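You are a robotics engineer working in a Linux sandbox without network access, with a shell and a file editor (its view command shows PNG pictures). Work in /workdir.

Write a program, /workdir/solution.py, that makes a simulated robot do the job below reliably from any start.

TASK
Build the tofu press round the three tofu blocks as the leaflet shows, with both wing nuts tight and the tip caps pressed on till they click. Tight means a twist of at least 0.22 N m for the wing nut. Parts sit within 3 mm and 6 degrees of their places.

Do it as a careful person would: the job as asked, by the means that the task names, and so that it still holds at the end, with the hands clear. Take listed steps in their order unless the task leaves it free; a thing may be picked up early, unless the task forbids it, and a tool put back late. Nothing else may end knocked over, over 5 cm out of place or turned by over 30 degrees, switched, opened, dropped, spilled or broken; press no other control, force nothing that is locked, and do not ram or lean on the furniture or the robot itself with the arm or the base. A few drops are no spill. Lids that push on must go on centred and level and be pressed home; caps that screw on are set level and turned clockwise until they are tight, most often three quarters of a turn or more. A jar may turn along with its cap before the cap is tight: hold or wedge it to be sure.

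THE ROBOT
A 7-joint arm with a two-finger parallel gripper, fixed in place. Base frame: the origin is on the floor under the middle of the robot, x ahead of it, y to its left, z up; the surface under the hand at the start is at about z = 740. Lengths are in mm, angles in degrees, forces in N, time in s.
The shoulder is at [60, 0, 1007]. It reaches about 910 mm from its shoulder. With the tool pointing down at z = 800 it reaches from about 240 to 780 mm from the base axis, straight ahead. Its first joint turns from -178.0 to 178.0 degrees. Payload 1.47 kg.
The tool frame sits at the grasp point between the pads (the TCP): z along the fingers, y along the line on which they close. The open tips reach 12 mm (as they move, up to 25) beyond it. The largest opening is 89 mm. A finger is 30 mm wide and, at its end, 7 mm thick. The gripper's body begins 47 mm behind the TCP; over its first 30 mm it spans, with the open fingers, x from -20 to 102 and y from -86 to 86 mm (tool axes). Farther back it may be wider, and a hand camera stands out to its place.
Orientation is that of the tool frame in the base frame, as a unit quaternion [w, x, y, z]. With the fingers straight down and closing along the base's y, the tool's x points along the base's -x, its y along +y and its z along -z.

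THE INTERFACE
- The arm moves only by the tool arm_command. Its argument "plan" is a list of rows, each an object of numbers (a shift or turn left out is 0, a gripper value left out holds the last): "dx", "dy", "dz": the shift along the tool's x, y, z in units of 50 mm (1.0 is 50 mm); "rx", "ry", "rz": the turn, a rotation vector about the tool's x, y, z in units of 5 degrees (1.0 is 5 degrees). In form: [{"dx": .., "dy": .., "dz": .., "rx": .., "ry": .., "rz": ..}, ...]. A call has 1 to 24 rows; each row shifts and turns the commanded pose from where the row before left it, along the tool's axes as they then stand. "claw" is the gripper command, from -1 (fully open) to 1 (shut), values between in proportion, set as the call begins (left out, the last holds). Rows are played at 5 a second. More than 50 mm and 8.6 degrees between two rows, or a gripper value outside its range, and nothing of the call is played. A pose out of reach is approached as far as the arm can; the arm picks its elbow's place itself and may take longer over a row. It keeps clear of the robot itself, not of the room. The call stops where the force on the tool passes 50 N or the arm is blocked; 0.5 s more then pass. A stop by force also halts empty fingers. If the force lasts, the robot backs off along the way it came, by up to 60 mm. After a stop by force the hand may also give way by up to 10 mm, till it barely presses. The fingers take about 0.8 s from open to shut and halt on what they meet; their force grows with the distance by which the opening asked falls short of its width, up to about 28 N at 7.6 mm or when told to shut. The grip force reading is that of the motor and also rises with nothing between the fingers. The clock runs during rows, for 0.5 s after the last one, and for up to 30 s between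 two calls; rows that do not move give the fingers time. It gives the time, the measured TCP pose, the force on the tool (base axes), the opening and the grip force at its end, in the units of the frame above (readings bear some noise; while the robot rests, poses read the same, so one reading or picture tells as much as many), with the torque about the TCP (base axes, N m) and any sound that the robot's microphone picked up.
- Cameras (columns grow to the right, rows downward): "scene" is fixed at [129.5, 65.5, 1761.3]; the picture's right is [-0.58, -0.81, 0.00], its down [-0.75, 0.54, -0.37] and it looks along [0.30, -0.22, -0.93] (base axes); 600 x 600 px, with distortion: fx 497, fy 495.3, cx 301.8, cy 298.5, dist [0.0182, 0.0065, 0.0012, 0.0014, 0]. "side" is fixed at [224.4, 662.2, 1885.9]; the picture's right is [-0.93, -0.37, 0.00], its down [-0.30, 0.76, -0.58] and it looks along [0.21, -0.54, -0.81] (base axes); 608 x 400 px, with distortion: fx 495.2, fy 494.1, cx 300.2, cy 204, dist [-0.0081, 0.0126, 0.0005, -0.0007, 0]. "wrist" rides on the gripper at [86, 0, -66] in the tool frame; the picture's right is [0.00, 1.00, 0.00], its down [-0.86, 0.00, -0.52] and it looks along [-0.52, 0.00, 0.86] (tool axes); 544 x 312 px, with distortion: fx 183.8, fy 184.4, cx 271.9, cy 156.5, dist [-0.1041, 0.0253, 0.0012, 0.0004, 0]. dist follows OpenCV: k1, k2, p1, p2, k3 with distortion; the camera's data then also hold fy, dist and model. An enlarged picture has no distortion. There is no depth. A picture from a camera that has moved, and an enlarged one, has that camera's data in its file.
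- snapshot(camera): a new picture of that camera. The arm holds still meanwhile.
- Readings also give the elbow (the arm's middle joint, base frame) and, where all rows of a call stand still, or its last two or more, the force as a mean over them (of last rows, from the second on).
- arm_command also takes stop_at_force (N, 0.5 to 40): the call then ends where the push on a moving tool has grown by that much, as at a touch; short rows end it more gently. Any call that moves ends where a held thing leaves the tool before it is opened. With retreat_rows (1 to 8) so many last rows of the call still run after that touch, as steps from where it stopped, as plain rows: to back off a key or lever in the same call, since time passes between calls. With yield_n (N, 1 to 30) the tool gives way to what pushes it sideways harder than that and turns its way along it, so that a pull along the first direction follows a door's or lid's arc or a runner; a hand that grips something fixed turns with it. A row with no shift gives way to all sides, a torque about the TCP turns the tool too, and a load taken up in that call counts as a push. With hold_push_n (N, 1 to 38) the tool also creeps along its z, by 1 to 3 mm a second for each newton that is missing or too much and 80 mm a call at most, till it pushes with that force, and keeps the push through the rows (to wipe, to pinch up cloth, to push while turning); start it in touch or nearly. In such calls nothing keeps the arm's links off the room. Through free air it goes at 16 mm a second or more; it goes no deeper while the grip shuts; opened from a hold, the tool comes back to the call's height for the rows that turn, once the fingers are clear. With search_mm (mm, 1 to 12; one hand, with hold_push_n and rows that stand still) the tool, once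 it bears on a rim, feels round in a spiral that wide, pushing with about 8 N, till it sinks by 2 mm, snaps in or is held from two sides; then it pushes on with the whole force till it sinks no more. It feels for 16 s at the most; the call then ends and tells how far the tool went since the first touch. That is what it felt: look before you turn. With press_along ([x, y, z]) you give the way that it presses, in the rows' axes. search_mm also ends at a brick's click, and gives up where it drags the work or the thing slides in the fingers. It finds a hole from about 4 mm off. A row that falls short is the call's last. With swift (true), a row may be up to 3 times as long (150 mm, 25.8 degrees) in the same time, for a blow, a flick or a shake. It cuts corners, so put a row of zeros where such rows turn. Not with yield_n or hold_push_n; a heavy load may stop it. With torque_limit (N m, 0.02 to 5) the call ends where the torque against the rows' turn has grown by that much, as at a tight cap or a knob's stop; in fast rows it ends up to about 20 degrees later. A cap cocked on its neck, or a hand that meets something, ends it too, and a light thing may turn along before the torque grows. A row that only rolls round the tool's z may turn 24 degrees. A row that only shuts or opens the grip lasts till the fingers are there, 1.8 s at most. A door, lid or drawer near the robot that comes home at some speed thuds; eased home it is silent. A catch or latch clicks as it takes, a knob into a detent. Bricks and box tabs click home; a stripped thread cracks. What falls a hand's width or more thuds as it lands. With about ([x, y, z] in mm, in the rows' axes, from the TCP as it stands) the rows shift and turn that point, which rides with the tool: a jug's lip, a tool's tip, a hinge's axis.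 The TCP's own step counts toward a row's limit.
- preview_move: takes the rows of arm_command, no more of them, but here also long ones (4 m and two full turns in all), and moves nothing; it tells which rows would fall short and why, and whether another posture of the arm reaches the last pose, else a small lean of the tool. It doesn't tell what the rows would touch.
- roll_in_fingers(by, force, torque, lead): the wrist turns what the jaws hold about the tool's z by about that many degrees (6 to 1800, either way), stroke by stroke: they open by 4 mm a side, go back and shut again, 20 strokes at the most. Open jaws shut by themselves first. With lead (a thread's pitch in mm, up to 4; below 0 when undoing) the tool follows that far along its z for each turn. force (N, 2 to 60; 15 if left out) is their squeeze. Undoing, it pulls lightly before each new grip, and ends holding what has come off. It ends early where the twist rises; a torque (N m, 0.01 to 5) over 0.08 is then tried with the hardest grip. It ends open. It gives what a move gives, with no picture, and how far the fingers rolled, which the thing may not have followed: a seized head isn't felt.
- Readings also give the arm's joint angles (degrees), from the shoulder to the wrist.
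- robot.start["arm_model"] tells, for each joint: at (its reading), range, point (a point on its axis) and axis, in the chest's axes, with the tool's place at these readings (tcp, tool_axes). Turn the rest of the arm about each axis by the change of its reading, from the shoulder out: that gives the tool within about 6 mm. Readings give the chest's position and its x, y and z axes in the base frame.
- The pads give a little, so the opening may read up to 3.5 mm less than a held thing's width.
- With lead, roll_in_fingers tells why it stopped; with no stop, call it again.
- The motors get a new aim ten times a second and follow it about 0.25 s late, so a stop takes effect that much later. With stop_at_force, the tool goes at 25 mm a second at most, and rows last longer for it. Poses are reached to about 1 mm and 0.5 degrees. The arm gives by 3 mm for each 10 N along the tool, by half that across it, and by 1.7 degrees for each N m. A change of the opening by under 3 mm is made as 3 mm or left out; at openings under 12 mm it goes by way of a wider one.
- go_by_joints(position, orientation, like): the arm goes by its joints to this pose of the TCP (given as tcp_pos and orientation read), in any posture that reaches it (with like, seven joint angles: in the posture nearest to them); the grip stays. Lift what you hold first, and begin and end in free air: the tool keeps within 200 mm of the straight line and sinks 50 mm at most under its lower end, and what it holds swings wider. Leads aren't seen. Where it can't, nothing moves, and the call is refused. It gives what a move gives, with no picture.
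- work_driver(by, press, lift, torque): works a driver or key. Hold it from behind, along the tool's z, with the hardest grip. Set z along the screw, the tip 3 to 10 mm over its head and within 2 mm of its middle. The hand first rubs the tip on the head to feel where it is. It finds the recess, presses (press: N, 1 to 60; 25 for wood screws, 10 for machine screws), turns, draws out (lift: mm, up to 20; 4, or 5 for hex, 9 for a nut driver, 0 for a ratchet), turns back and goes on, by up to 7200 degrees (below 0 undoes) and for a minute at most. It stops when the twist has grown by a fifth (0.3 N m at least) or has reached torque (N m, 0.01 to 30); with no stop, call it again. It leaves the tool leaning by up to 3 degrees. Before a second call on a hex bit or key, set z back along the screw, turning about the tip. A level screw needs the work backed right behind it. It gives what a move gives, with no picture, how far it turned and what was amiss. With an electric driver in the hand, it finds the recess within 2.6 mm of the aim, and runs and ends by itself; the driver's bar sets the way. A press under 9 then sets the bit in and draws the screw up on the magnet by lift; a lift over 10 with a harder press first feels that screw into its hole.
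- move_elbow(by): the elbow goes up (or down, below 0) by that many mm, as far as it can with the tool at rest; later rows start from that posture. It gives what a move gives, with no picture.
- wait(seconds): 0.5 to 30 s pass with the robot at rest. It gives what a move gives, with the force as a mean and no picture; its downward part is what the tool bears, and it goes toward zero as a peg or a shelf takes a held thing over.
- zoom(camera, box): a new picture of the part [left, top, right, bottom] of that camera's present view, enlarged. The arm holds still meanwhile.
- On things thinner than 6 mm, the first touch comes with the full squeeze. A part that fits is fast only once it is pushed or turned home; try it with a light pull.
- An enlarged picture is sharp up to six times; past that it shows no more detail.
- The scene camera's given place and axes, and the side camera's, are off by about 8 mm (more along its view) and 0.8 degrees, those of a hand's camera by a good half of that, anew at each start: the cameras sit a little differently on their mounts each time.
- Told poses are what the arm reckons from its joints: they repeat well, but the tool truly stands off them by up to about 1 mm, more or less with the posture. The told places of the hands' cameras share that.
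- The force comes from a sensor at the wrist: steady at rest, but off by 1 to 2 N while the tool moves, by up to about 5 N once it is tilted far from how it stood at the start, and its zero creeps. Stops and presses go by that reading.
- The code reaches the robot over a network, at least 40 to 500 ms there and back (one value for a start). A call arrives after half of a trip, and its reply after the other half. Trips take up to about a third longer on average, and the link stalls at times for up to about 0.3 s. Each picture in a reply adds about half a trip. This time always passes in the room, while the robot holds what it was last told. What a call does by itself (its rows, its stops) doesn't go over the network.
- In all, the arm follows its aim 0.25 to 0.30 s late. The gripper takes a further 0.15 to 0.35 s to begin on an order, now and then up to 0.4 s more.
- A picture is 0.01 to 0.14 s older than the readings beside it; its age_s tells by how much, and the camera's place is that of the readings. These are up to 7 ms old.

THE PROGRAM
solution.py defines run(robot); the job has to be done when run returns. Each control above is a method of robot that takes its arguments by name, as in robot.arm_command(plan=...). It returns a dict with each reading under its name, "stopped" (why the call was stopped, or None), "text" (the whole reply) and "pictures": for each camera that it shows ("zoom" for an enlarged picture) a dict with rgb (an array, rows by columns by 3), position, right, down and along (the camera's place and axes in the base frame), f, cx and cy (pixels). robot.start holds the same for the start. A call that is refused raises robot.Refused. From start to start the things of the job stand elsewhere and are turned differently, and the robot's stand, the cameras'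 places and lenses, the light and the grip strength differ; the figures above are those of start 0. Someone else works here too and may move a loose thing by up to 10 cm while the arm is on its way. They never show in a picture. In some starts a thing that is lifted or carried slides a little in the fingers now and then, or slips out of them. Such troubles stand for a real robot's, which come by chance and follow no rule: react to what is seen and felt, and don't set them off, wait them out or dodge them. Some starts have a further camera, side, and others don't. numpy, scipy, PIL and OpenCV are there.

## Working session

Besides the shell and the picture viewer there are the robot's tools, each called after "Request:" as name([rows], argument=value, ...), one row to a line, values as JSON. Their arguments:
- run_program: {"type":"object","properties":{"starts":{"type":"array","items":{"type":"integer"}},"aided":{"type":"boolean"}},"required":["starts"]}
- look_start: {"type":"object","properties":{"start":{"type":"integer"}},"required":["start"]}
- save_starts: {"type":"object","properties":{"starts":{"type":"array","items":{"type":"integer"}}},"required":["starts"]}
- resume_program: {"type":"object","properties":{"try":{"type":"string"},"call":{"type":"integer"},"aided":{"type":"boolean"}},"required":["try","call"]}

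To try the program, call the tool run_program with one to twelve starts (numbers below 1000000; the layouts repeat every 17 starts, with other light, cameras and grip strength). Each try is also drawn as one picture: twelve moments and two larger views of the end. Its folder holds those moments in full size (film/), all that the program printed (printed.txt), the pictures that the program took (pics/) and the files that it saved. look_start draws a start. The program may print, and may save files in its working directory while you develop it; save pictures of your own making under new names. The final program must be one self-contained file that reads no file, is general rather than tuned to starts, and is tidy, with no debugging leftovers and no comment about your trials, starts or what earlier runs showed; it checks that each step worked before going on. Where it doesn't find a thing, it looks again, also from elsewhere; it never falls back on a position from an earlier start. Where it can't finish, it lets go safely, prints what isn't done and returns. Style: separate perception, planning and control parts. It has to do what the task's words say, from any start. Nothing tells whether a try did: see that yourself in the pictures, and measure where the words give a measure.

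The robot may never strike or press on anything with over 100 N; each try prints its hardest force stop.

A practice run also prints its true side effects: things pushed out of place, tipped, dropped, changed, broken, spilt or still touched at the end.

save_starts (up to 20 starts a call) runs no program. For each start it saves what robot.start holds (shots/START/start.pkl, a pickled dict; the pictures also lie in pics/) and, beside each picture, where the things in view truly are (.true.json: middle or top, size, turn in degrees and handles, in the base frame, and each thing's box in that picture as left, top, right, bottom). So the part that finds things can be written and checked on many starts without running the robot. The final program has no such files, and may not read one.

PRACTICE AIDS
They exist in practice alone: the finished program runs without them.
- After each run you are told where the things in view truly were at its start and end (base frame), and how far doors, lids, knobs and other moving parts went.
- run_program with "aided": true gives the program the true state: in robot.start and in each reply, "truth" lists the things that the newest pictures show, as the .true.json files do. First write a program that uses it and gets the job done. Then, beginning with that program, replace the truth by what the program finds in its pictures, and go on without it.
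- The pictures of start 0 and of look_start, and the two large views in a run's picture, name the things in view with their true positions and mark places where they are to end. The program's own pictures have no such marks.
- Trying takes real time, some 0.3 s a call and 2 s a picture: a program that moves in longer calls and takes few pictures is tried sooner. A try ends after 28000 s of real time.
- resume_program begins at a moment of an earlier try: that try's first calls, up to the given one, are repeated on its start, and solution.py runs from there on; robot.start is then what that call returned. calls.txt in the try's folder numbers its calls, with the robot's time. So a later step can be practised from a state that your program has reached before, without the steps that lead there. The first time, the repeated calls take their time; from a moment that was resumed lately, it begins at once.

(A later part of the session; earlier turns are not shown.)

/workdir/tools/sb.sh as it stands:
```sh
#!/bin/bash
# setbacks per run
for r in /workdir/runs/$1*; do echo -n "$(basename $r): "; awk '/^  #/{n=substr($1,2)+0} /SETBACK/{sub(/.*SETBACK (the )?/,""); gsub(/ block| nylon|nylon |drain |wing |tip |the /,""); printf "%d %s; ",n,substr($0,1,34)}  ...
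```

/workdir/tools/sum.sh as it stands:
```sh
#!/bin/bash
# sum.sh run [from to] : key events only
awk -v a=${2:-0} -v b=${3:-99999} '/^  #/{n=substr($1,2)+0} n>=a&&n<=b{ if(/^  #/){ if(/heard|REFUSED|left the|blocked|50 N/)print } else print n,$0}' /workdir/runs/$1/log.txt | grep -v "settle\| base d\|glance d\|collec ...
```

Request:
run_program(starts=[108,109,110,111,112,113])

```text
start 108: the program ran to its end; ended at 1598 s after 1031 calls; force stops 0; side effects: none; picture: runs/021_start108/film.png
truly, at the start (base frame, mm): tofu press base middle [397.0, 339.0, 815.0], turned 28.0 degrees; drain plate middle [521.0, 162.0, 755.0], turned -78.0 degrees; tofu block middle [784.0, 282.0, 761.0], turned -40.0 degrees; tofu block middle [686.0, 281.0, 767.0], turned 84.0 degrees; tofu block middle [595.0, 305.0, 771.0], turned -112.0 degrees; long wall middle [204.0, 623.0, 780.0], turned -56.0 degrees; short wall middle [105.0, 555.0, 780.0], turned -56.0 degrees; long wall middle [253.0, 657.0, 780.0], turned -56.0 degrees; short wall middle [154.0, 589.0, 780.0], turned -56.0 degrees; press block middle [648.0, 113.0, 766.0], turned 45.0 degrees; cross bar middle [55.0, 521.0, 764.0], turned -56.0 degrees; nylon washer middle [498.0, 11.0, 754.0], turned 130.0 degrees; nylon washer middle [479.0, 71.0, 754.0], turned -159.0 degrees; wing nut middle [395.0, 110.0, 760.0], turned 45.0 degrees; tip cap middle [679.0, 68.0, 758.0], turned -114.0 degrees; wing nut middle [568.0, -76.0, 750.0], turned -164.0 degrees
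truly, at the end (base frame, mm): tofu press base middle [397.0, 339.0, 815.0], turned 28.0 degrees; drain plate middle [397.0, 339.0, 761.0], turned -152.0 degrees; tofu block middle [426.0, 354.0, 787.0], turned -152.0 degrees; tofu block middle [367.0, 325.0, 787.0], turned -152.0 degrees; tofu block middle [397.0, 339.0, 787.0], turned -152.0 degrees; long wall middle [413.0, 309.0, 786.0], turned -152.0 degrees; short wall middle [346.0, 312.0, 786.0], turned -62.0 degrees; long wall middle [381.0, 369.0, 786.0], turned -152.0 degrees; short wall middle [448.0, 366.0, 786.0], turned -62.0 degrees; press block middle [397.0, 339.0, 824.0], turned 28.0 degrees; cross bar middle [396.0, 339.0, 846.0], turned -152.0 degrees; nylon washer middle [484.0, 385.0, 856.0], turned 167.0 degrees; nylon washer middle [311.0, 294.0, 856.0], turned -117.0 degrees; wing nut middle [310.0, 293.0, 870.0], turned 127.0 degrees; tip cap middle [484.0, 385.0, 890.0], turned -80.0 degrees; wing nut middle [484.0, 385.0, 870.0], turned -57.0 degrees
The press is built: both wing nuts are tight and both caps have clicked on.
real 1788 cpu 121 calls 1031

start 109: the program ran to its end; ended at 4186 s after 3034 calls; force stops 0; side effects: none; picture: runs/021_start109/film.png
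truly, at the start (base frame, mm): tofu press base middle [384.0, 358.0, 815.0], turned 175.0 degrees; drain plate middle [596.0, 235.0, 755.0], turned -45.0 degrees; tofu block middle [692.0, 351.0, 766.0], turned -56.0 degrees; tofu block middle [617.0, 325.0, 771.0], turned -106.0 degrees; tofu block middle [781.0, 223.0, 771.0], turned 85.0 degrees; long wall middle [237.0, 661.0, 780.0], turned -54.0 degrees; short wall middle [139.0, 592.0, 780.0], turned -54.0 degrees; long wall middle [286.0, 696.0, 780.0], turned -54.0 degrees; short wall middle [188.0, 627.0, 780.0], turned -54.0 degrees; press block middle [689.0, 52.0, 763.0], turned -119.0 degrees; cross bar middle [90.0, 557.0, 764.0], turned -54.0 degrees; nylon washer middle [489.0, 180.0, 754.0], turned 78.0 degrees; nylon washer middle [537.0, 22.0, 754.0], turned 78.0 degrees; wing nut middle [534.0, 204.0, 760.0], turned -47.0 degrees; tip cap middle [570.0, -26.0, 748.0], turned 132.0 degrees; wing nut middle [591.0, 148.0, 760.0], turned 151.0 degrees
truly, at the end (base frame, mm): tofu press base middle [384.0, 358.0, 815.0], turned 175.0 degrees; drain plate middle [383.0, 359.0, 761.0], turned -5.0 degrees; tofu block middle [416.0, 355.0, 787.0], turned 174.0 degrees; tofu block middle [384.0, 359.0, 787.0], turned 175.0 degrees; tofu block middle [351.0, 362.0, 787.0], turned 175.0 degrees; long wall middle [387.0, 393.0, 786.0], turned 175.0 degrees; short wall middle [442.0, 353.0, 786.0], turned -95.0 degrees; long wall middle [380.0, 325.0, 786.0], turned 175.0 degrees; short wall middle [326.0, 364.0, 786.0], turned -95.0 degrees; press block middle [384.0, 359.0, 824.0], turned 175.0 degrees; cross bar middle [384.0, 359.0, 846.0], turned 175.0 degrees; nylon washer middle [482.0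, 350.0, 856.0], turned 97.0 degrees; nylon washer middle [287.0, 368.0, 856.0], turned 130.0 degrees; wing nut middle [481.0, 349.0, 870.0], turned -3.0 degrees; tip cap middle [570.0, -26.0, 748.0], turned 132.0 degrees; wing nut middle [591.0, 148.0, 760.0], turned 151.0 degrees
Stopped: the wing nut was not found. Not built in: wing nut, wing nut, tip cap, tip cap.
real 3503 cpu 490 calls 3034

start 110: the program ran to its end; ended at 1629 s after 1091 calls; force stops 0; side effects: none; picture: runs/021_start110/film.png
truly, at the start (base frame, mm): tofu press base middle [422.0, -128.0, 815.0], turned -158.0 degrees; drain plate middle [487.0, -354.0, 755.0], turned -90.0 degrees; tofu block middle [656.0, -331.0, 761.0], turned 159.0 degrees; tofu block middle [686.0, -473.0, 761.0], turned -93.0 degrees; tofu block middle [560.0, -396.0, 771.0], turned -171.0 degrees; long wall middle [546.0, 240.0, 780.0], turned -72.0 degrees; short wall middle [431.0, 204.0, 780.0], turned -72.0 degrees; long wall middle [603.0, 258.0, 780.0], turned -72.0 degrees; short wall middle [489.0, 222.0, 780.0], turned -72.0 degrees; press block middle [493.0, -566.0, 762.0], turned -117.0 degrees; cross bar middle [346.0, 195.0, 762.0], turned -57.0 degrees; nylon washer middle [421.0, -305.0, 754.0], turned 125.0 degrees; nylon washer middle [361.0, -559.0, 744.0], turned -19.0 degrees; wing nut middle [314.0, -312.0, 760.0], turned -17.0 degrees; tip cap middle [391.0, -444.0, 758.0], turned -113.0 degrees; wing nut middle [309.0, -396.0, 760.0], turned -171.0 degrees
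truly, at the end (base frame, mm): tofu press base middle [422.0, -128.0, 815.0], turned -158.0 degrees; drain plate middle [422.0, -127.0, 761.0], turned 23.0 degrees; tofu block middle [391.0, -140.0, 787.0], turned -157.0 degrees; tofu block middle [451.0, -116.0, 787.0], turned -159.0 degrees; tofu block middle [422.0, -129.0, 787.0], turned -158.0 degrees; long wall middle [435.0, -159.0, 786.0], turned -158.0 degrees; short wall middle [368.0, -149.0, 786.0], turned 112.0 degrees; long wall middle [410.0, -96.0, 786.0], turned -158.0 degrees; short wall middle [476.0, -106.0, 786.0], turned 112.0 degrees; press block middle [422.0, -127.0, 824.0], turned 22.0 degrees; cross bar middle [421.0, -127.0, 846.0], turned -158.0 degrees; nylon washer middle [332.0, -165.0, 856.0], turned 133.0 degrees; nylon washer middle [513.0, -90.0, 856.0], turned 43.0 degrees; wing nut middle [331.0, -165.0, 870.0], turned 43.0 degrees; tip cap middle [331.0, -165.0, 890.0], turned -76.0 degrees; wing nut middle [513.0, -90.0, 870.0], turned -108.0 degrees
The press is built: both wing nuts are tight and both caps have clicked on.
real 1849 cpu 107 calls 1091

start 111: the program ran to its end; ended at 2384 s after 1220 calls; force stops 0; side effects: none; picture: runs/021_start111/film.png
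truly, at the start (base frame, mm): tofu press base middle [523.0, -190.0, 815.0], turned -90.0 degrees; drain plate middle [454.0, -391.0, 755.0], turned 50.0 degrees; tofu block middle [642.0, -351.0, 761.0], turned -41.0 degrees; tofu block middle [728.0, -482.0, 761.0], turned 41.0 degrees; tofu block middle [541.0, -623.0, 755.0], turned -99.0 degrees; long wall middle [516.0, 131.0, 780.0], turned -89.0 degrees; short wall middle [396.0, 128.0, 780.0], turned -89.0 degrees; long wall middle [576.0, 133.0, 780.0], turned -89.0 degrees; short wall middle [456.0, 130.0, 780.0], turned -89.0 degrees; press block middle [488.0, -528.0, 766.0], turned 0.0 degrees; cross bar middle [336.0, 127.0, 764.0], turned -89.0 degrees; nylon washer middle [336.0, -386.0, 754.0], turned 33.0 degrees; nylon washer middle [287.0, -366.0, 750.0], turned -42.0 degrees; wing nut middle [316.0, -458.0, 760.0], turned -5.0 degrees; tip cap middle [464.0, -598.0, 748.0], turned 2.0 degrees; wing nut middle [346.0, -560.0, 760.0], turned -17.0 degrees
truly, at the end (base frame, mm): tofu press base middle [515.0, -183.0, 815.0], turned -93.0 degrees; drain plate middle [516.0, -183.0, 761.0], turned 88.0 degrees; tofu block middle [515.0, -182.0, 787.0], turned -93.0 degrees; tofu block middle [517.0, -150.0, 787.0], turned -92.0 degrees; tofu block middle [514.0, -214.0, 787.0], turned 87.0 degrees; long wall middle [550.0, -185.0, 786.0], turned 87.0 degrees; short wall middle [513.0, -242.0, 786.0], turned 177.0 degrees; long wall middle [482.0, -182.0, 786.0], turned 87.0 degrees; short wall middle [518.0, -126.0, 786.0], turned 177.0 degrees; press block middle [515.0, -183.0, 824.0], turned -92.0 degrees; cross bar middle [516.0, -183.0, 846.0], turned 87.0 degrees; nylon washer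 middle [520.0, -86.0, 856.0], turned 70.0 degrees; nylon washer middle [511.0, -281.0, 856.0], turned -65.0 degrees; wing nut middle [511.0, -281.0, 870.0], turned 51.0 degrees; tip cap middle [439.0, -388.0, 758.0], turned 79.0 degrees; wing nut middle [520.0, -86.0, 870.0], turned 65.0 degrees
Stopped: the tip cap was not found. Not built in: tip cap.
real 2395 cpu 162 calls 1220

start 112: the program ran to its end; ended at 3640 s after 2912 calls; force stops 0; side effects: none; picture: runs/021_start112/film.png
truly, at the start (base frame, mm): tofu press base middle [533.0, -24.0, 815.0], turned 31.0 degrees; drain plate middle [488.0, -255.0, 755.0], turned -90.0 degrees; tofu block middle [627.0, -211.0, 768.0], turned 79.0 degrees; tofu block middle [545.0, -464.0, 761.0], turned -93.0 degrees; tofu block middle [663.0, -387.0, 761.0], turned 112.0 degrees; long wall middle [537.0, 313.0, 780.0], turned -94.0 degrees; short wall middle [417.0, 320.0, 780.0], turned -94.0 degrees; long wall middle [597.0, 309.0, 780.0], turned -94.0 degrees; short wall middle [477.0, 317.0, 780.0], turned -94.0 degrees; press block middle [313.0, -453.0, 763.0], turned 151.0 degrees; cross bar middle [357.0, 324.0, 764.0], turned -94.0 degrees; nylon washer middle [316.0, -202.0, 754.0], turned -11.0 degrees; nylon washer middle [471.0, -407.0, 754.0], turned -115.0 degrees; wing nut middle [365.0, -312.0, 760.0], turned 154.0 degrees; tip cap middle [425.0, -198.0, 758.0], turned -1.0 degrees; wing nut middle [316.0, -346.0, 760.0], turned 94.0 degrees
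truly, at the end (base frame, mm): tofu press base middle [532.0, -24.0, 815.0], turned 31.0 degrees; drain plate middle [533.0, -24.0, 761.0], turned 31.0 degrees; tofu block middle [533.0, -24.0, 787.0], turned 31.0 degrees; tofu block middle [504.0, -41.0, 787.0], turned 31.0 degrees; tofu block middle [561.0, -7.0, 787.0], turned 31.0 degrees; long wall middle [550.0, -53.0, 786.0], turned -149.0 degrees; short wall middle [482.0, -54.0, 786.0], turned 121.0 degrees; long wall middle [514.0, 5.0, 786.0], turned -149.0 degrees; short wall middle [582.0, 6.0, 786.0], turned 121.0 degrees; press block middle [533.0, -24.0, 824.0], turned -149.0 degrees; cross bar middle [532.0, -24.0, 846.0], turned -149.0 degrees; nylon washer middle [449.0, -75.0, 856.0], turned 16.0 degrees; nylon washer middle [616.0, 27.0, 856.0], turned -74.0 degrees; wing nut middle [365.0, -312.0, 760.0], turned 154.0 degrees; tip cap middle [425.0, -198.0, 758.0], turned -1.0 degrees; wing nut middle [449.0, -75.0, 870.0], turned 108.0 degrees
Stopped: the wing nut was not found. Not built in: wing nut, wing nut, tip cap, tip cap.
real 3239 cpu 500 calls 2912

start 113: the program ran to its end; ended at 4179 s after 3178 calls; force stops 0; side effects: none; picture: runs/021_start113/film.png
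truly, at the start (base frame, mm): tofu press base middle [491.0, -17.0, 815.0], turned -164.0 degrees; drain plate middle [496.0, -208.0, 755.0], turned -153.0 degrees; tofu block middle [642.0, -220.0, 761.0], turned -178.0 degrees; tofu block middle [715.0, -332.0, 761.0], turned 0.0 degrees; tofu block middle [687.0, -448.0, 761.0], turned -54.0 degrees; long wall middle [513.0, 261.0, 780.0], turned -94.0 degrees; short wall middle [394.0, 268.0, 780.0], turned -94.0 degrees; long wall middle [573.0, 257.0, 780.0], turned -94.0 degrees; short wall middle [453.0, 265.0, 780.0], turned -94.0 degrees; press block middle [450.0, -464.0, 762.0], turned -31.0 degrees; cross bar middle [360.0, 301.0, 762.0], turned 86.0 degrees; nylon washer middle [382.0, -318.0, 754.0], turned 106.0 degrees; nylon washer middle [348.0, -261.0, 754.0], turned -146.0 degrees; wing nut middle [437.0, -368.0, 760.0], turned -154.0 degrees; tip cap middle [296.0, -412.0, 758.0], turned -27.0 degrees; wing nut middle [490.0, -296.0, 760.0], turned -20.0 degrees
truly, at the end (base frame, mm): tofu press base middle [491.0, -16.0, 815.0], turned -164.0 degrees; drain plate middle [491.0, -16.0, 761.0], turned -164.0 degrees; tofu block middle [491.0, -17.0, 787.0], turned -164.0 degrees; tofu block middle [460.0, -26.0, 787.0], turned 16.0 degrees; tofu block middle [523.0, -7.0, 787.0], turned 16.0 degrees; long wall middle [500.0, -49.0, 786.0], turned -164.0 degrees; short wall middle [435.0, -32.0, 786.0], turned 106.0 degrees; long wall middle [482.0, 16.0, 786.0], turned -164.0 degrees; short wall middle [547.0, 0.0, 786.0], turned 106.0 degrees; press block middle [491.0, -16.0, 824.0], turned 16.0 degrees; cross bar middle [491.0, -17.0, 846.0], turned 16.0 degrees; nylon washer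 middle [585.0, 12.0, 856.0], turned 158.0 degrees; nylon washer middle [398.0, -44.0, 856.0], turned -125.0 degrees; wing nut middle [438.0, -368.0, 760.0], turned -154.0 degrees; tip cap middle [296.0, -412.0, 758.0], turned -27.0 degrees; wing nut middle [397.0, -44.0, 870.0], turned 91.0 degrees
Stopped: the wing nut was not found. Not built in: wing nut, wing nut, tip cap, tip cap.
real 3884 cpu 693 calls 3178
```

```bash
cd /workdir && tools/sb.sh 021 330; grep -h "align" runs/021*/log.txt | cut -c1-150; grep -h "carried" runs/021*/log.txt | sed 's/[][]/ /g' | awk '{m=0; for(i=3;i<=9;i++){v=$i<0?-$i:$i; if(v>m)m=v}; printf "%d ",m}'; echo; grep "== wing" runs/021*/log.txt | cut -c1-80 | head -4
```

```text
021_start108: 254 tofu needs another grip; 326 long wall has slipped; 

021_start109: 203 tofu needs another grip; 289 tofu needs another grip; 521 press has slipped; 859 nut is not home; 871 nut has moved; 1038 arm fell short; 1084 nut was not found; 1254 arm fell short; 1300 nut was not found; 1470 arm fell short; 1516 nut was not found; 1686 arm fell short; 1732 nut was not found; 1902 arm fell short; 1948 nut

021_start110: 257 tofu needs another grip; 289 tofu needs another grip; 339 tofu is not home; 

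021_start111: 203 tofu needs another grip; 236 tofu needs another grip; 243 tofu has moved; 296 tofu needs another grip; 376 tofu needs another grip; 435 base has moved; 686 press has moved; 1100 there is no clear way; 1101 there is no clear way; 1177 cap has moved; 1214 there is no clear way; 1215 there is no clear way; 1218 there is no clea

021_start112: 767 nut is not home; 779 nut has moved; 989 nut was not found; 1202 nut was not found; 1415 nut was not found; 1628 nut was not found; 1841 nut was not found; 2054 nut was not found; 2267 nut was not found; 2480 nut was not found; 2693 nut was not found; 2906 nut was not found; 

021_start113: 222 tofu has slid in fingers; 394 long wall has slipped; 444 long wall needs another grip; 474 long wall needs another grip; 481 long wall has moved; 529 long wall needs another grip; 563 long wall needs another grip; 1016 nut is not home; 1028 nut has moved; 1232 arm fell short; 1235 arm fell short; 1237 nut was not found; 1444

 align d[-0.07 -0.17  0.24] r[-0.02 -0.02  0.05] [0.32 0.49 0.24] res [0.23 0.08 0.29 0.21 0.13 0.12 0.32 0.27 0.08 0.34]
 align d[ 0.06 -0.04  0.27] r[ 0.02 -0.03 -0.02] [ 0.62 -0.36  0.33] res [0.14 0.15 0.2  0.19 0.16 0.08 0.33 0.16 0.27 0.1 ]
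 align d[-0.03 -0.07  0.3 ] r[-0.05 -0.05  0.03] [-0.22 -0.84  0.41] res [0.42 0.24 0.25 0.31 0.35 0.21 0.36 0.27 0.2  0.3 ]
 align d[ 0.11 -0.1   0.2 ] r[ 0.01 -0.04  0.05] [ 0.46 -0.59  0.22] res [0.16 0.1  0.28 0.36 0.41 0.3  0.19 0.21 0.2  0.26]
 align d[-0.03 -0.12  0.32] r[-0.05  0.   -0.  ] [-0.18 -0.55  0.24] res [0.36 0.1  0.29 0.11 0.46 0.26 0.46 0.2  0.03 0.48]
 align d[ 0.01 -0.15  0.27] r[-0.03  0.01 -0.01] [ 0.68 -0.12  0.26] res [0.08 0.09 0.31 0.25 0.55 0.27 0.31 0.17 0.19 0.17]
8 1 3 5 0 20 22 10 8 9 21 19 17 14 1 23 14 12 7 2 37 3 10 14 1 28 14 6 0 0 9 2 8 9 8 7 15 15 13 2 22 21 8 18 1 2 3 21 4 20 9 16 10 7 24 17 18 16 25 13 20 7 24 24 19 11 7 18 5 16 14 25 1 16 0 1 11 16 16 18 23 23 20 10 15 19 11 8 8 2 13 24 16 41 19 2 5 1 12 2 17 18 19 15 20 16 
runs/021_start108/log.txt:== wing nut [-98.   0.] call 686 cpu 111
runs/021_start108/log.txt:== wing nut [98.  0.] call 798 cpu 114
runs/021_start109/log.txt:== wing nut [-98.   0.] call 696 cpu 93
runs/021_start110/log.txt:== wing nut [-98.   0.] call 743 cpu 97
```

```bash
cd /workdir && cat tools/raw.sh; tools/raw.sh 021_start112 690 770 | grep -v "wai\|go_" | sed 's/\[[^]]*,\([^],]*\)\] F/ z\1 F/' | cut -c1-100 | awk 'NR<16 || NR>34' | head -50; grep -h "torque grew" -A12 runs/021_start108/log.txt | grep -o " T[-0-9.]*" | tr -d '\n'
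```

```text
#!/bin/bash
awk -v a=$2 -v b=$3 '/^  #/{n=substr($1,2)+0} n>=a&&n<=b' /workdir/runs/$1/log.txt | sed "s/stopped in row/row/; s/the force on the tool changed by as much as was asked[^[]*/F/; s/; the commanded pose is now the measured one//; s/'//g; s/stop_at_force/sf/; s/the held thing //; s/  */ /g; s/\(\.[0-9]\)[0-9]\([],]\)/\1\2/g" | cut -c1-130
 #690 arm8 {torque_limit: 0.12} t1082  z891.6 F[0.6,-3.4,0.4] T0.03 w41.2 g27.9 
 #691 arm1 {claw: -0.15} t1083  z891.5 F[-0.1,-0.5,0.5] T0.0 w50.8 g0.0 
 #692 arm10 t1086  z891.4 F[-0.1,0.2,0.3] T0.0 w50.8 g0.0 
 #693 arm1 {claw: 1.0} t1088  z891.5 F[-0.1,0.2,0.4] T-0.01 w41.2 g27.7 
 #694 arm24 {torque_limit: 0.12} t1095  z890.8 F[1.9,-1.6,0.5] T0.02 w41.2 g27.9 
 #695 arm8 {torque_limit: 0.12} t1098  z890.7 F[0.0,-0.4,0.5] T-0.04 w41.2 g28.2 
 #696 arm1 {claw: -0.15} t1099  z890.7 F[-0.3,-0.1,0.5] T0.0 w50.8 g0.0 
 #697 arm10 t1102  z890.5 F[-0.1,0.3,0.3] T-0.01 w50.8 g0.0 
 #698 arm1 {claw: 1.0} t1104  z890.8 F[-0.0,0.2,0.4] T-0.01 w41.2 g27.1 
 #699 arm24 {torque_limit: 0.12} t1109  z890.5 F[0.1,0.2,0.5] T-0.08 w41.2 g28.0 STOP row 15: the to
 #700 arm4 t1111  z890.5 F[-0.0,0.0,0.5] T0.1 w41.2 g27.8 
 #701 arm3 t1112  z890.5 F[0.0,0.1,0.4] T0.07 w41.2 g27.4 
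 #702 arm3 t1113  z890.5 F[0.0,0.0,0.4] T0.07 w41.2 g27.8 
 #703 arm3 t1115  z890.4 F[-0.1,-0.0,0.4] T0.19 w41.2 g27.9 
 #704 arm3 t1116  z890.4 F[-0.1,-0.1,0.4] T0.21 w41.2 g27.2 
 #724 arm4 t1146  z890.5 F[-0.1,0.1,0.5] T0.01 w17.5 g27.4 
 #725 arm4 t1148  z890.4 F[-0.1,0.2,0.5] T0.02 w17.5 g27.1 
 #726 arm4 t1149  z890.4 F[-0.1,0.4,0.4] T0.02 w17.5 g27.3 
 #727 arm4 t1150  z890.4 F[-0.1,0.3,0.5] T0.04 w17.5 g27.5 
 #728 arm3 t1152  z890.4 F[-0.1,0.1,0.4] T0.03 w17.5 g27.2 
 #729 arm4 t1153  z890.4 F[-0.1,-0.0,0.4] T0.04 w17.5 g27.5 
 #730 arm1 {claw: -0.15} t1155  z890.4 F[-0.1,0.0,0.5] T-0.01 w50.8 g0.1 
 #731 arm4 t1156  z930.4 F[-0.2,0.2,0.6] T0.0 w50.8 g0.0 
 tight False
 #735 arm1 {claw: -1.0} t1164  z919.5 F[-0.1,0.1,0.5] T-0.03 w88.8 g0.0 
 examine wing nut 0.39 d[-0.03 0.76 -0.3] a0.6
 #741 arm1 {claw: -0.15} t1173  z968.2 F[-0.1,0.0,0.3] T0.02 w50.8 g0.1 
 #743 arm5 {sf: 4} t1176  z895.7 F[-0.1,0.3,0.7] T0.0 w50.8 g0.0 
 #744 arm6 {sf: 4} t1178  z889.9 F[-0.1,0.1,0.5] T-0.01 w50.8 g0.0 
 #745 arm1 {claw: 1.0} t1180  z890.0 F[0.0,0.2,0.6] T-0.02 w17.5 g28.0 
 #746 arm1 {claw: -0.15} t1181  z890.0 F[-0.0,0.2,0.6] T-0.01 w50.8 g0.1 
 #747 arm4 t1183  z930.1 F[-0.3,0.2,0.6] T0.01 w50.8 g0.1 
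 tight False
 #749 arm1 {claw: -1.0} t1187  z962.5 F[-0.2,0.2,0.5] T-0.03 w88.8 g0.0 
 examine wing nut 0.36 d[-0.17 0.72 0.0] a0.4
 #755 arm1 {claw: -0.15} t1195  z935.6 F[-0.0,0.1,0.2] T-0.01 w50.8 g0.0 
 #757 arm5 {sf: 4} t1199  z896.7 F[-0.3,0.3,0.6] T0.0 w50.8 g0.1 
 #758 arm7 {sf: 4} t1201  z889.6 F[-0.1,0.0,0.6] T0.0 w50.8 g0.0 
 #759 arm1 {claw: 1.0} t1203  z889.7 F[-0.5,-0.1,0.6] T0.0 w18.0 g27.7 
 #760 arm1 {claw: -0.15} t1205  z889.7 F[-0.3,-0.0,0.5] T0.0 w50.8 g0.1 
 #761 arm4 t1206  z929.9 F[-0.0,0.2,0.5] T-0.01 w50.8 g0.1 
 tight False
 #763 arm1 {claw: -1.0} t1210  z962.4 F[-0.2,0.2,0.4] T-0.05 w88.8 g0.1 
 examine wing nut 0.38 d[-0.19 0.78 -0.1] a0.1
 SETBACK the wing nut is not home
 T-0.09 T0.08 T0.08 T0.28 T0.3 T0.0 T-0.01 T T0.08 T0.06 T0.06 T-0.02 T-0.02 T-0.07 T0.2 T0.1 T0.27 T0.21 T0.22 T0.36 T0.02 T0.02 T T0.05 T0.06 T0.07
```

```bash
cd /workdir && for r in runs/021* runs/018*; do grep -h "torque grew" -A22 $r/log.txt | awk '/torque grew/{if(on)printf " | "; on=1} /claw/{if(on)print ""; on=0} on{match($0,/ T-?[0-9.]+/); t=substr($0,RSTART+2,RLENGTH-2); match($0,/ w[0-9.]+/); w=substr($0,RSTART+2,RLENGTH-2); printf "%s%s ",t,(w!=lw?"(" w ")":""); lw=w}'; done | cut -c1-220; sed -n '/#699 /,/#700 /p' runs/021_start112/log.txt | cut -c1-250; grep -n "^69[89]\|^70[0-3]" runs/021_start112/calls.txt | cut -c1-200
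```

```text
-0.09(41.1) 0.08 0.08 0.28 0.3 
-0.07 0.2 0.1 0.27 0.21 0.22 0.36 
-0.15(41.1) 0.14 0.22 0.24 0.28 0.27 0.28 0.27 0.09 0.05 0.05 0.04(40.7) 0.04 0.01(40.5) -0.06(40.0) -0.05(39.6) -0.1(39.2) -0.19(38.7) -0.22(38.1) -0.19(37.6) -0.26(36.7) -0.28(36.1) 0.03(17.6) -0.17(41.3) 0.08 0.19 0.2
-0.03 0.02 0.1 0.05 0.24 0.24 0.22 0.19 0.25 0.25 0.25 0.33 
-0.1(41.3) 0.09 0.09 0.25 0.16 0.31 
-0.1 0.06 0.09 0.12 0.21 0.19 0.27 0.27 0.27 0.33 
-0.08(41.2) 0.1 0.07 0.07 0.19 0.21 0.25 0.28 0.23 0.29 0.15 0.12 0.11 0.02 0.07(40.8) 0.04(40.5) -0.01 -0.03(40.0) -0.06(39.5) -0.13(38.8) -0.18(38.5) -0.19(38.0) -0.3(37.2) -0.13(41.2) 0.1 0.12 0.17 0.19 0.25 0.23 0.22
-0.12 0.15 0.16 0.18 0.23 0.28 0.35 
-0.13(41.2) 0.04 0.17 0.12 0.17 0.17 0.3 
-0.02(41.6) 0.02 0.1 0.21 0.01 0.27 
  #699 arm24 {'torque_limit': 0.12} t1109 [449.2,-75.2,890.5] F[0.1,0.2,0.5] T-0.08 w41.2 g28.0 STOP stopped in row 15: the torque grew by the amount asked; the commanded pose is now the measured one 
  #700 arm4  t1111 [449.2,-75.2,890.5] F[-0.02,0.04,0.57] T0.1 w41.2 g27.8  
698:698 1103.6 s arm_command
699:699 1109.2 s arm_command
700:700 1110.8 s arm_command
701:701 1112.0 s arm_command
702:702 1113.3 s arm_command
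703:703 1114.7 s arm_command
```

```bash
cd /workdir && tools/raw.sh 021_start111 1084 1103 | cut -c1-110; tools/sum.sh 021_start111 1104 1222 | grep -v "no clear" | head -20; tools/raw.sh 021_start111 420 436 | grep -v wai | cut -c1-100
```

```text
 #1084 wai t2118 [378.6,-582.0,854.7] F[0.5,1.1,2.2] T0.0 w88.9 g0.0 
 #1086 go_ t2122 [382.8,-597.9,857.5] F[-0.1,1.1,2.3] T-0.01 w88.9 g0.1 
 #1087 wai t2124 [382.6,-598.2,857.5] F[0.0,1.1,2.1] T-0.01 w88.9 g0.1 
 inspect tip cap 0.47 (410.7 -600.0 747.4 y177.7 t90.0) moved 1.4
 find tip cap (410.7 -600.0 747.3 y-2.2 t90.0)0.47 0s
 plan tip cap (410.6 -604.0 766.8 y-92.2 t0.0v) load[-4. 0. 18.2] w16 open30 0.4s
 #1089 arm1 {claw: 0.32} t2127 [382.6,-598.2,857.5] F[-0.0,1.1,2.1] T-0.02 w29.7 g0.0 
 #1090 go_ t2132 [410.3,-603.5,790.8] F[0.4,1.2,1.8] T0.0 w29.7 g0.0 
 #1091 wai t2133 [410.4,-603.7,791.3] F[0.1,0.9,2.0] T0.0 w29.7 g0.1 
 glance d[-0. 0.01 -0.1] r[0.21 0.02 0. ]
 #1093 arm4 {sf: 4} t2136 [410.9,-604.0,773.3] F[0.3,0.8,2.1] T0.0 w29.7 g0.0 
 #1094 arm6 {sf: 4} t2138 [410.7,-604.1,767.2] F[0.3,0.8,2.2] T-0.01 w29.7 g0.2 
 #1095 arm1 {claw: 1.0} t2140 [410.7,-604.1,767.2] F[0.3,0.8,2.2] T0.0 w15.0 g26.8 
 #1096 arm5 t2142 [411.0,-603.9,791.8] F[0.3,1.0,2.4] T0.0 w15.0 g27.4 
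 #1097 wai t2143 [411.0,-603.9,791.9] F[0.3,1.0,2.2] T0.0 w15.0 g27.0 
 held tip cap 0.37 d[0.09 0.05 0. ] r[-0. 0. -0.5] 0.4s
 #1099 arm24 t2151 [481.9,-365.2,887.3] F[1.4,1.6,2.9] T0.02 w15.0 g26.7 
 #1100 arm18 t2155 [494.4,-289.1,910.7] F[0.9,1.9,2.7] T-0.15 w15.0 g26.6 
 SETBACK there is no clear way
 #1101 arm3 t2157 [494.1,-289.2,920.4] F[0.7,1.7,2.9] T-0.16 w15.0 g27.3 
 SETBACK there is no clear way
 #1102 arm24 {sf: 2.5} t2160 [494.2,-289.4,902.1] F[0.8,1.7,2.6] T-0.16 w15.0 g27.1 STOP row 8: F
 #1103 arm1 {claw: 0.46} t2161 [494.1,-289.6,902.1] F[0.8,1.7,2.7] T-0.14 w24.5 g0.1 
1112 inspect tip cap 0.58 (511.0 -280.8 890.7 y-142.5 t0.0) moved 7.3
1112 plan tip cap (511.0 -280.8 911.0 y-31.7 t0.0v) load[0. 0. 20.29] w16 open30
1122 held tip cap 0.50 d[-0.07 -0.22 -0.] r[-0. -0.01 0.24]
1124 carried dj [0. -0. -1. 0. 0. -0. -0.]
1125 held tip cap 0.49 d[-0.02 -0.04 -0.] r[-0. -0. 0.25]
1134 feel tip cap h0.3 calls 1 at [-98. 0.01 150.77] aim [-97.69 -0.13 150.5]
1142 examine tip cap 0.58 d[-0.15 -0.45 -0.09] a0.1
 #1164 arm3 t2268 [510.7,-280.9,921.2] F[-3.51,3.58,29.51] T0.01 w0.0 g20.9 [heard=snap]
1171 examine tip cap 0.59 d[-0.1 -0.07 -1.17] a0.2
1171 == tip cap [98. 0.] call 1172 cpu 146
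1177 inspect tip cap 0.09 (462.2 -592.0 756.7 y-89.6 t90.0v) moved 3.4
1177 SETBACK the tip cap has moved
1192 find tip cap (463.7 -597.2 747.9 y3.2 t90.0v)0.39 1s
1201 inspect tip cap 0.35 (463.4 -597.5 747.6 y1.9 t90.0) moved 1.2
1201 find tip cap (463.6 -597.5 747.7 y-178.2 t90.0)0.45 0s
1201 plan tip cap (463.8 -603.8 770.6 y-88.2 t10.0v) load[-10. 0. 20.73] w16 open30
1211 held tip cap 0.40 d[0.12 -0.04 0.] r[0. 0. -0.09]
1218 SETBACK the tip cap has moved
1218 SETBACK the tip cap was not found
1218 SETBACK the tip cap was not found
 #420 go_ t767 [332.9,-502.7,871.2] F[0.2,0.5,1.5] T0.02 w58.1 g0.0 
 #421 go_ t770 [511.6,-39.2,1110.6] F[-0.3,0.0,1.1] T0.04 w58.1 g0.1 
 #422 arm1 {claw: -1.0} t772 [511.8,-39.7,1110.5] F[-0.2,0.0,1.0] T0.03 w88.9 g0.1 
 #428 go_ t781 [404.9,-202.9,1121.4] F[0.7,0.3,1.7] T0.02 w88.9 g0.1 
 #434 go_ t789 [409.8,-288.4,1109.9] F[0.6,-0.1,1.9] T0.04 w88.9 g0.2 
 find base (515.4 -183.1 741.1 y87.5 t0.0)0.43 3s
 SETBACK the base has moved
```

```bash
cd /workdir; tools/raw.sh 021_start111 1209 1219 | uniq | cut -c1-110 | head -22; tools/raw.sh 021_start111 352 412 | grep -v "wai\|claw" | grep "base\|STOP\|feel\|held" | cut -c1-100; tools/raw.sh 021_start111 300 352 | grep "base d\|feel"
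```

```text
 #1209 arm1 {claw: 1.0} t2341 [464.2,-603.3,770.7] F[0.1,1.2,1.9] T0.0 w15.7 g27.4 
 #1210 arm5 t2343 [464.0,-603.3,795.2] F[0.3,1.2,1.9] T0.0 w15.7 g26.6 
 #1211 wai t2345 [464.0,-603.3,795.2] F[0.3,1.2,1.9] T-0.01 w15.7 g26.6 
 held tip cap 0.40 d[ 0.12 -0.04 0. ] r[ 0. 0. -0.0] 0.4s
 #1213 arm24 t2353 [477.1,-392.8,801.7] F[1.1,2.2,3.1] T-0.22 w15.7 g26.8 
 #1214 arm9 t2356 [448.9,-391.9,799.4] F[0.2,2.3,3.0] T-0.32 w15.7 g27.1 
 SETBACK there is no clear way
 #1215 arm5 t2358 [448.8,-392.0,824.2] F[0.5,2.5,3.0] T-0.34 w15.7 g26.9 
 SETBACK there is no clear way
 #1216 arm24 {sf: 2.5} t2362 [449.1,-391.7,786.5] F[1.6,2.7,3.9] T-0.35 w15.7 g27.1 STOP row 14: F
 #1217 arm1 {claw: 0.46} t2363 [448.9,-391.9,786.6] F[0.9,2.3,3.3] T-0.3 w23.4 g0.0 
 #1218 arm5 t2365 [414.7,-392.2,793.7] F[0.5,2.3,2.6] T-0.34 w23.4 g0.1 
 SETBACK there is no clear way
 SETBACK the tip cap has moved
 SETBACK there is no clear way
 collect [ 467.59 -391.6] 0s
 SETBACK there is no clear way
 collect [ 467.59 -391.6] 0s
 SETBACK there is no clear way
 collect [ 560. -280.0] 0s
 SETBACK there is no clear way
 collect [ 300. -280.0] 0s
 held tofu block 0.54 d[ 0.07 -0.1 0. ] r[-0. -0.03 -0. ] 0.0s
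 held tofu block 0.59 d[ 0.09 -0.06 0. ] r[ 0. -0.03 -0. ] 0.0s
 #374 arm6 {sf: 2.5} t682 [568.4,-391.8,790.8] F[0.0,0.3,0.9] T0.02 w28.7 g1.9 STOP row 5: F
 held tofu block 0.44 d[-0.02 -0.19 0. ] r[-0. 0. -0.] 0.0s
 held tofu block 0.53 d[ 0.11 -0.13 0. ] r[-0. 0.01 -0. ] 0.0s
 base False
 base d[0.56 0.3 0. ] r[ 0. -0. -0.0]
 feel tofu block h0.2 calls 2 at [-32.31 0.17 47.2] aim [-32.44 0.34 47. ]
```

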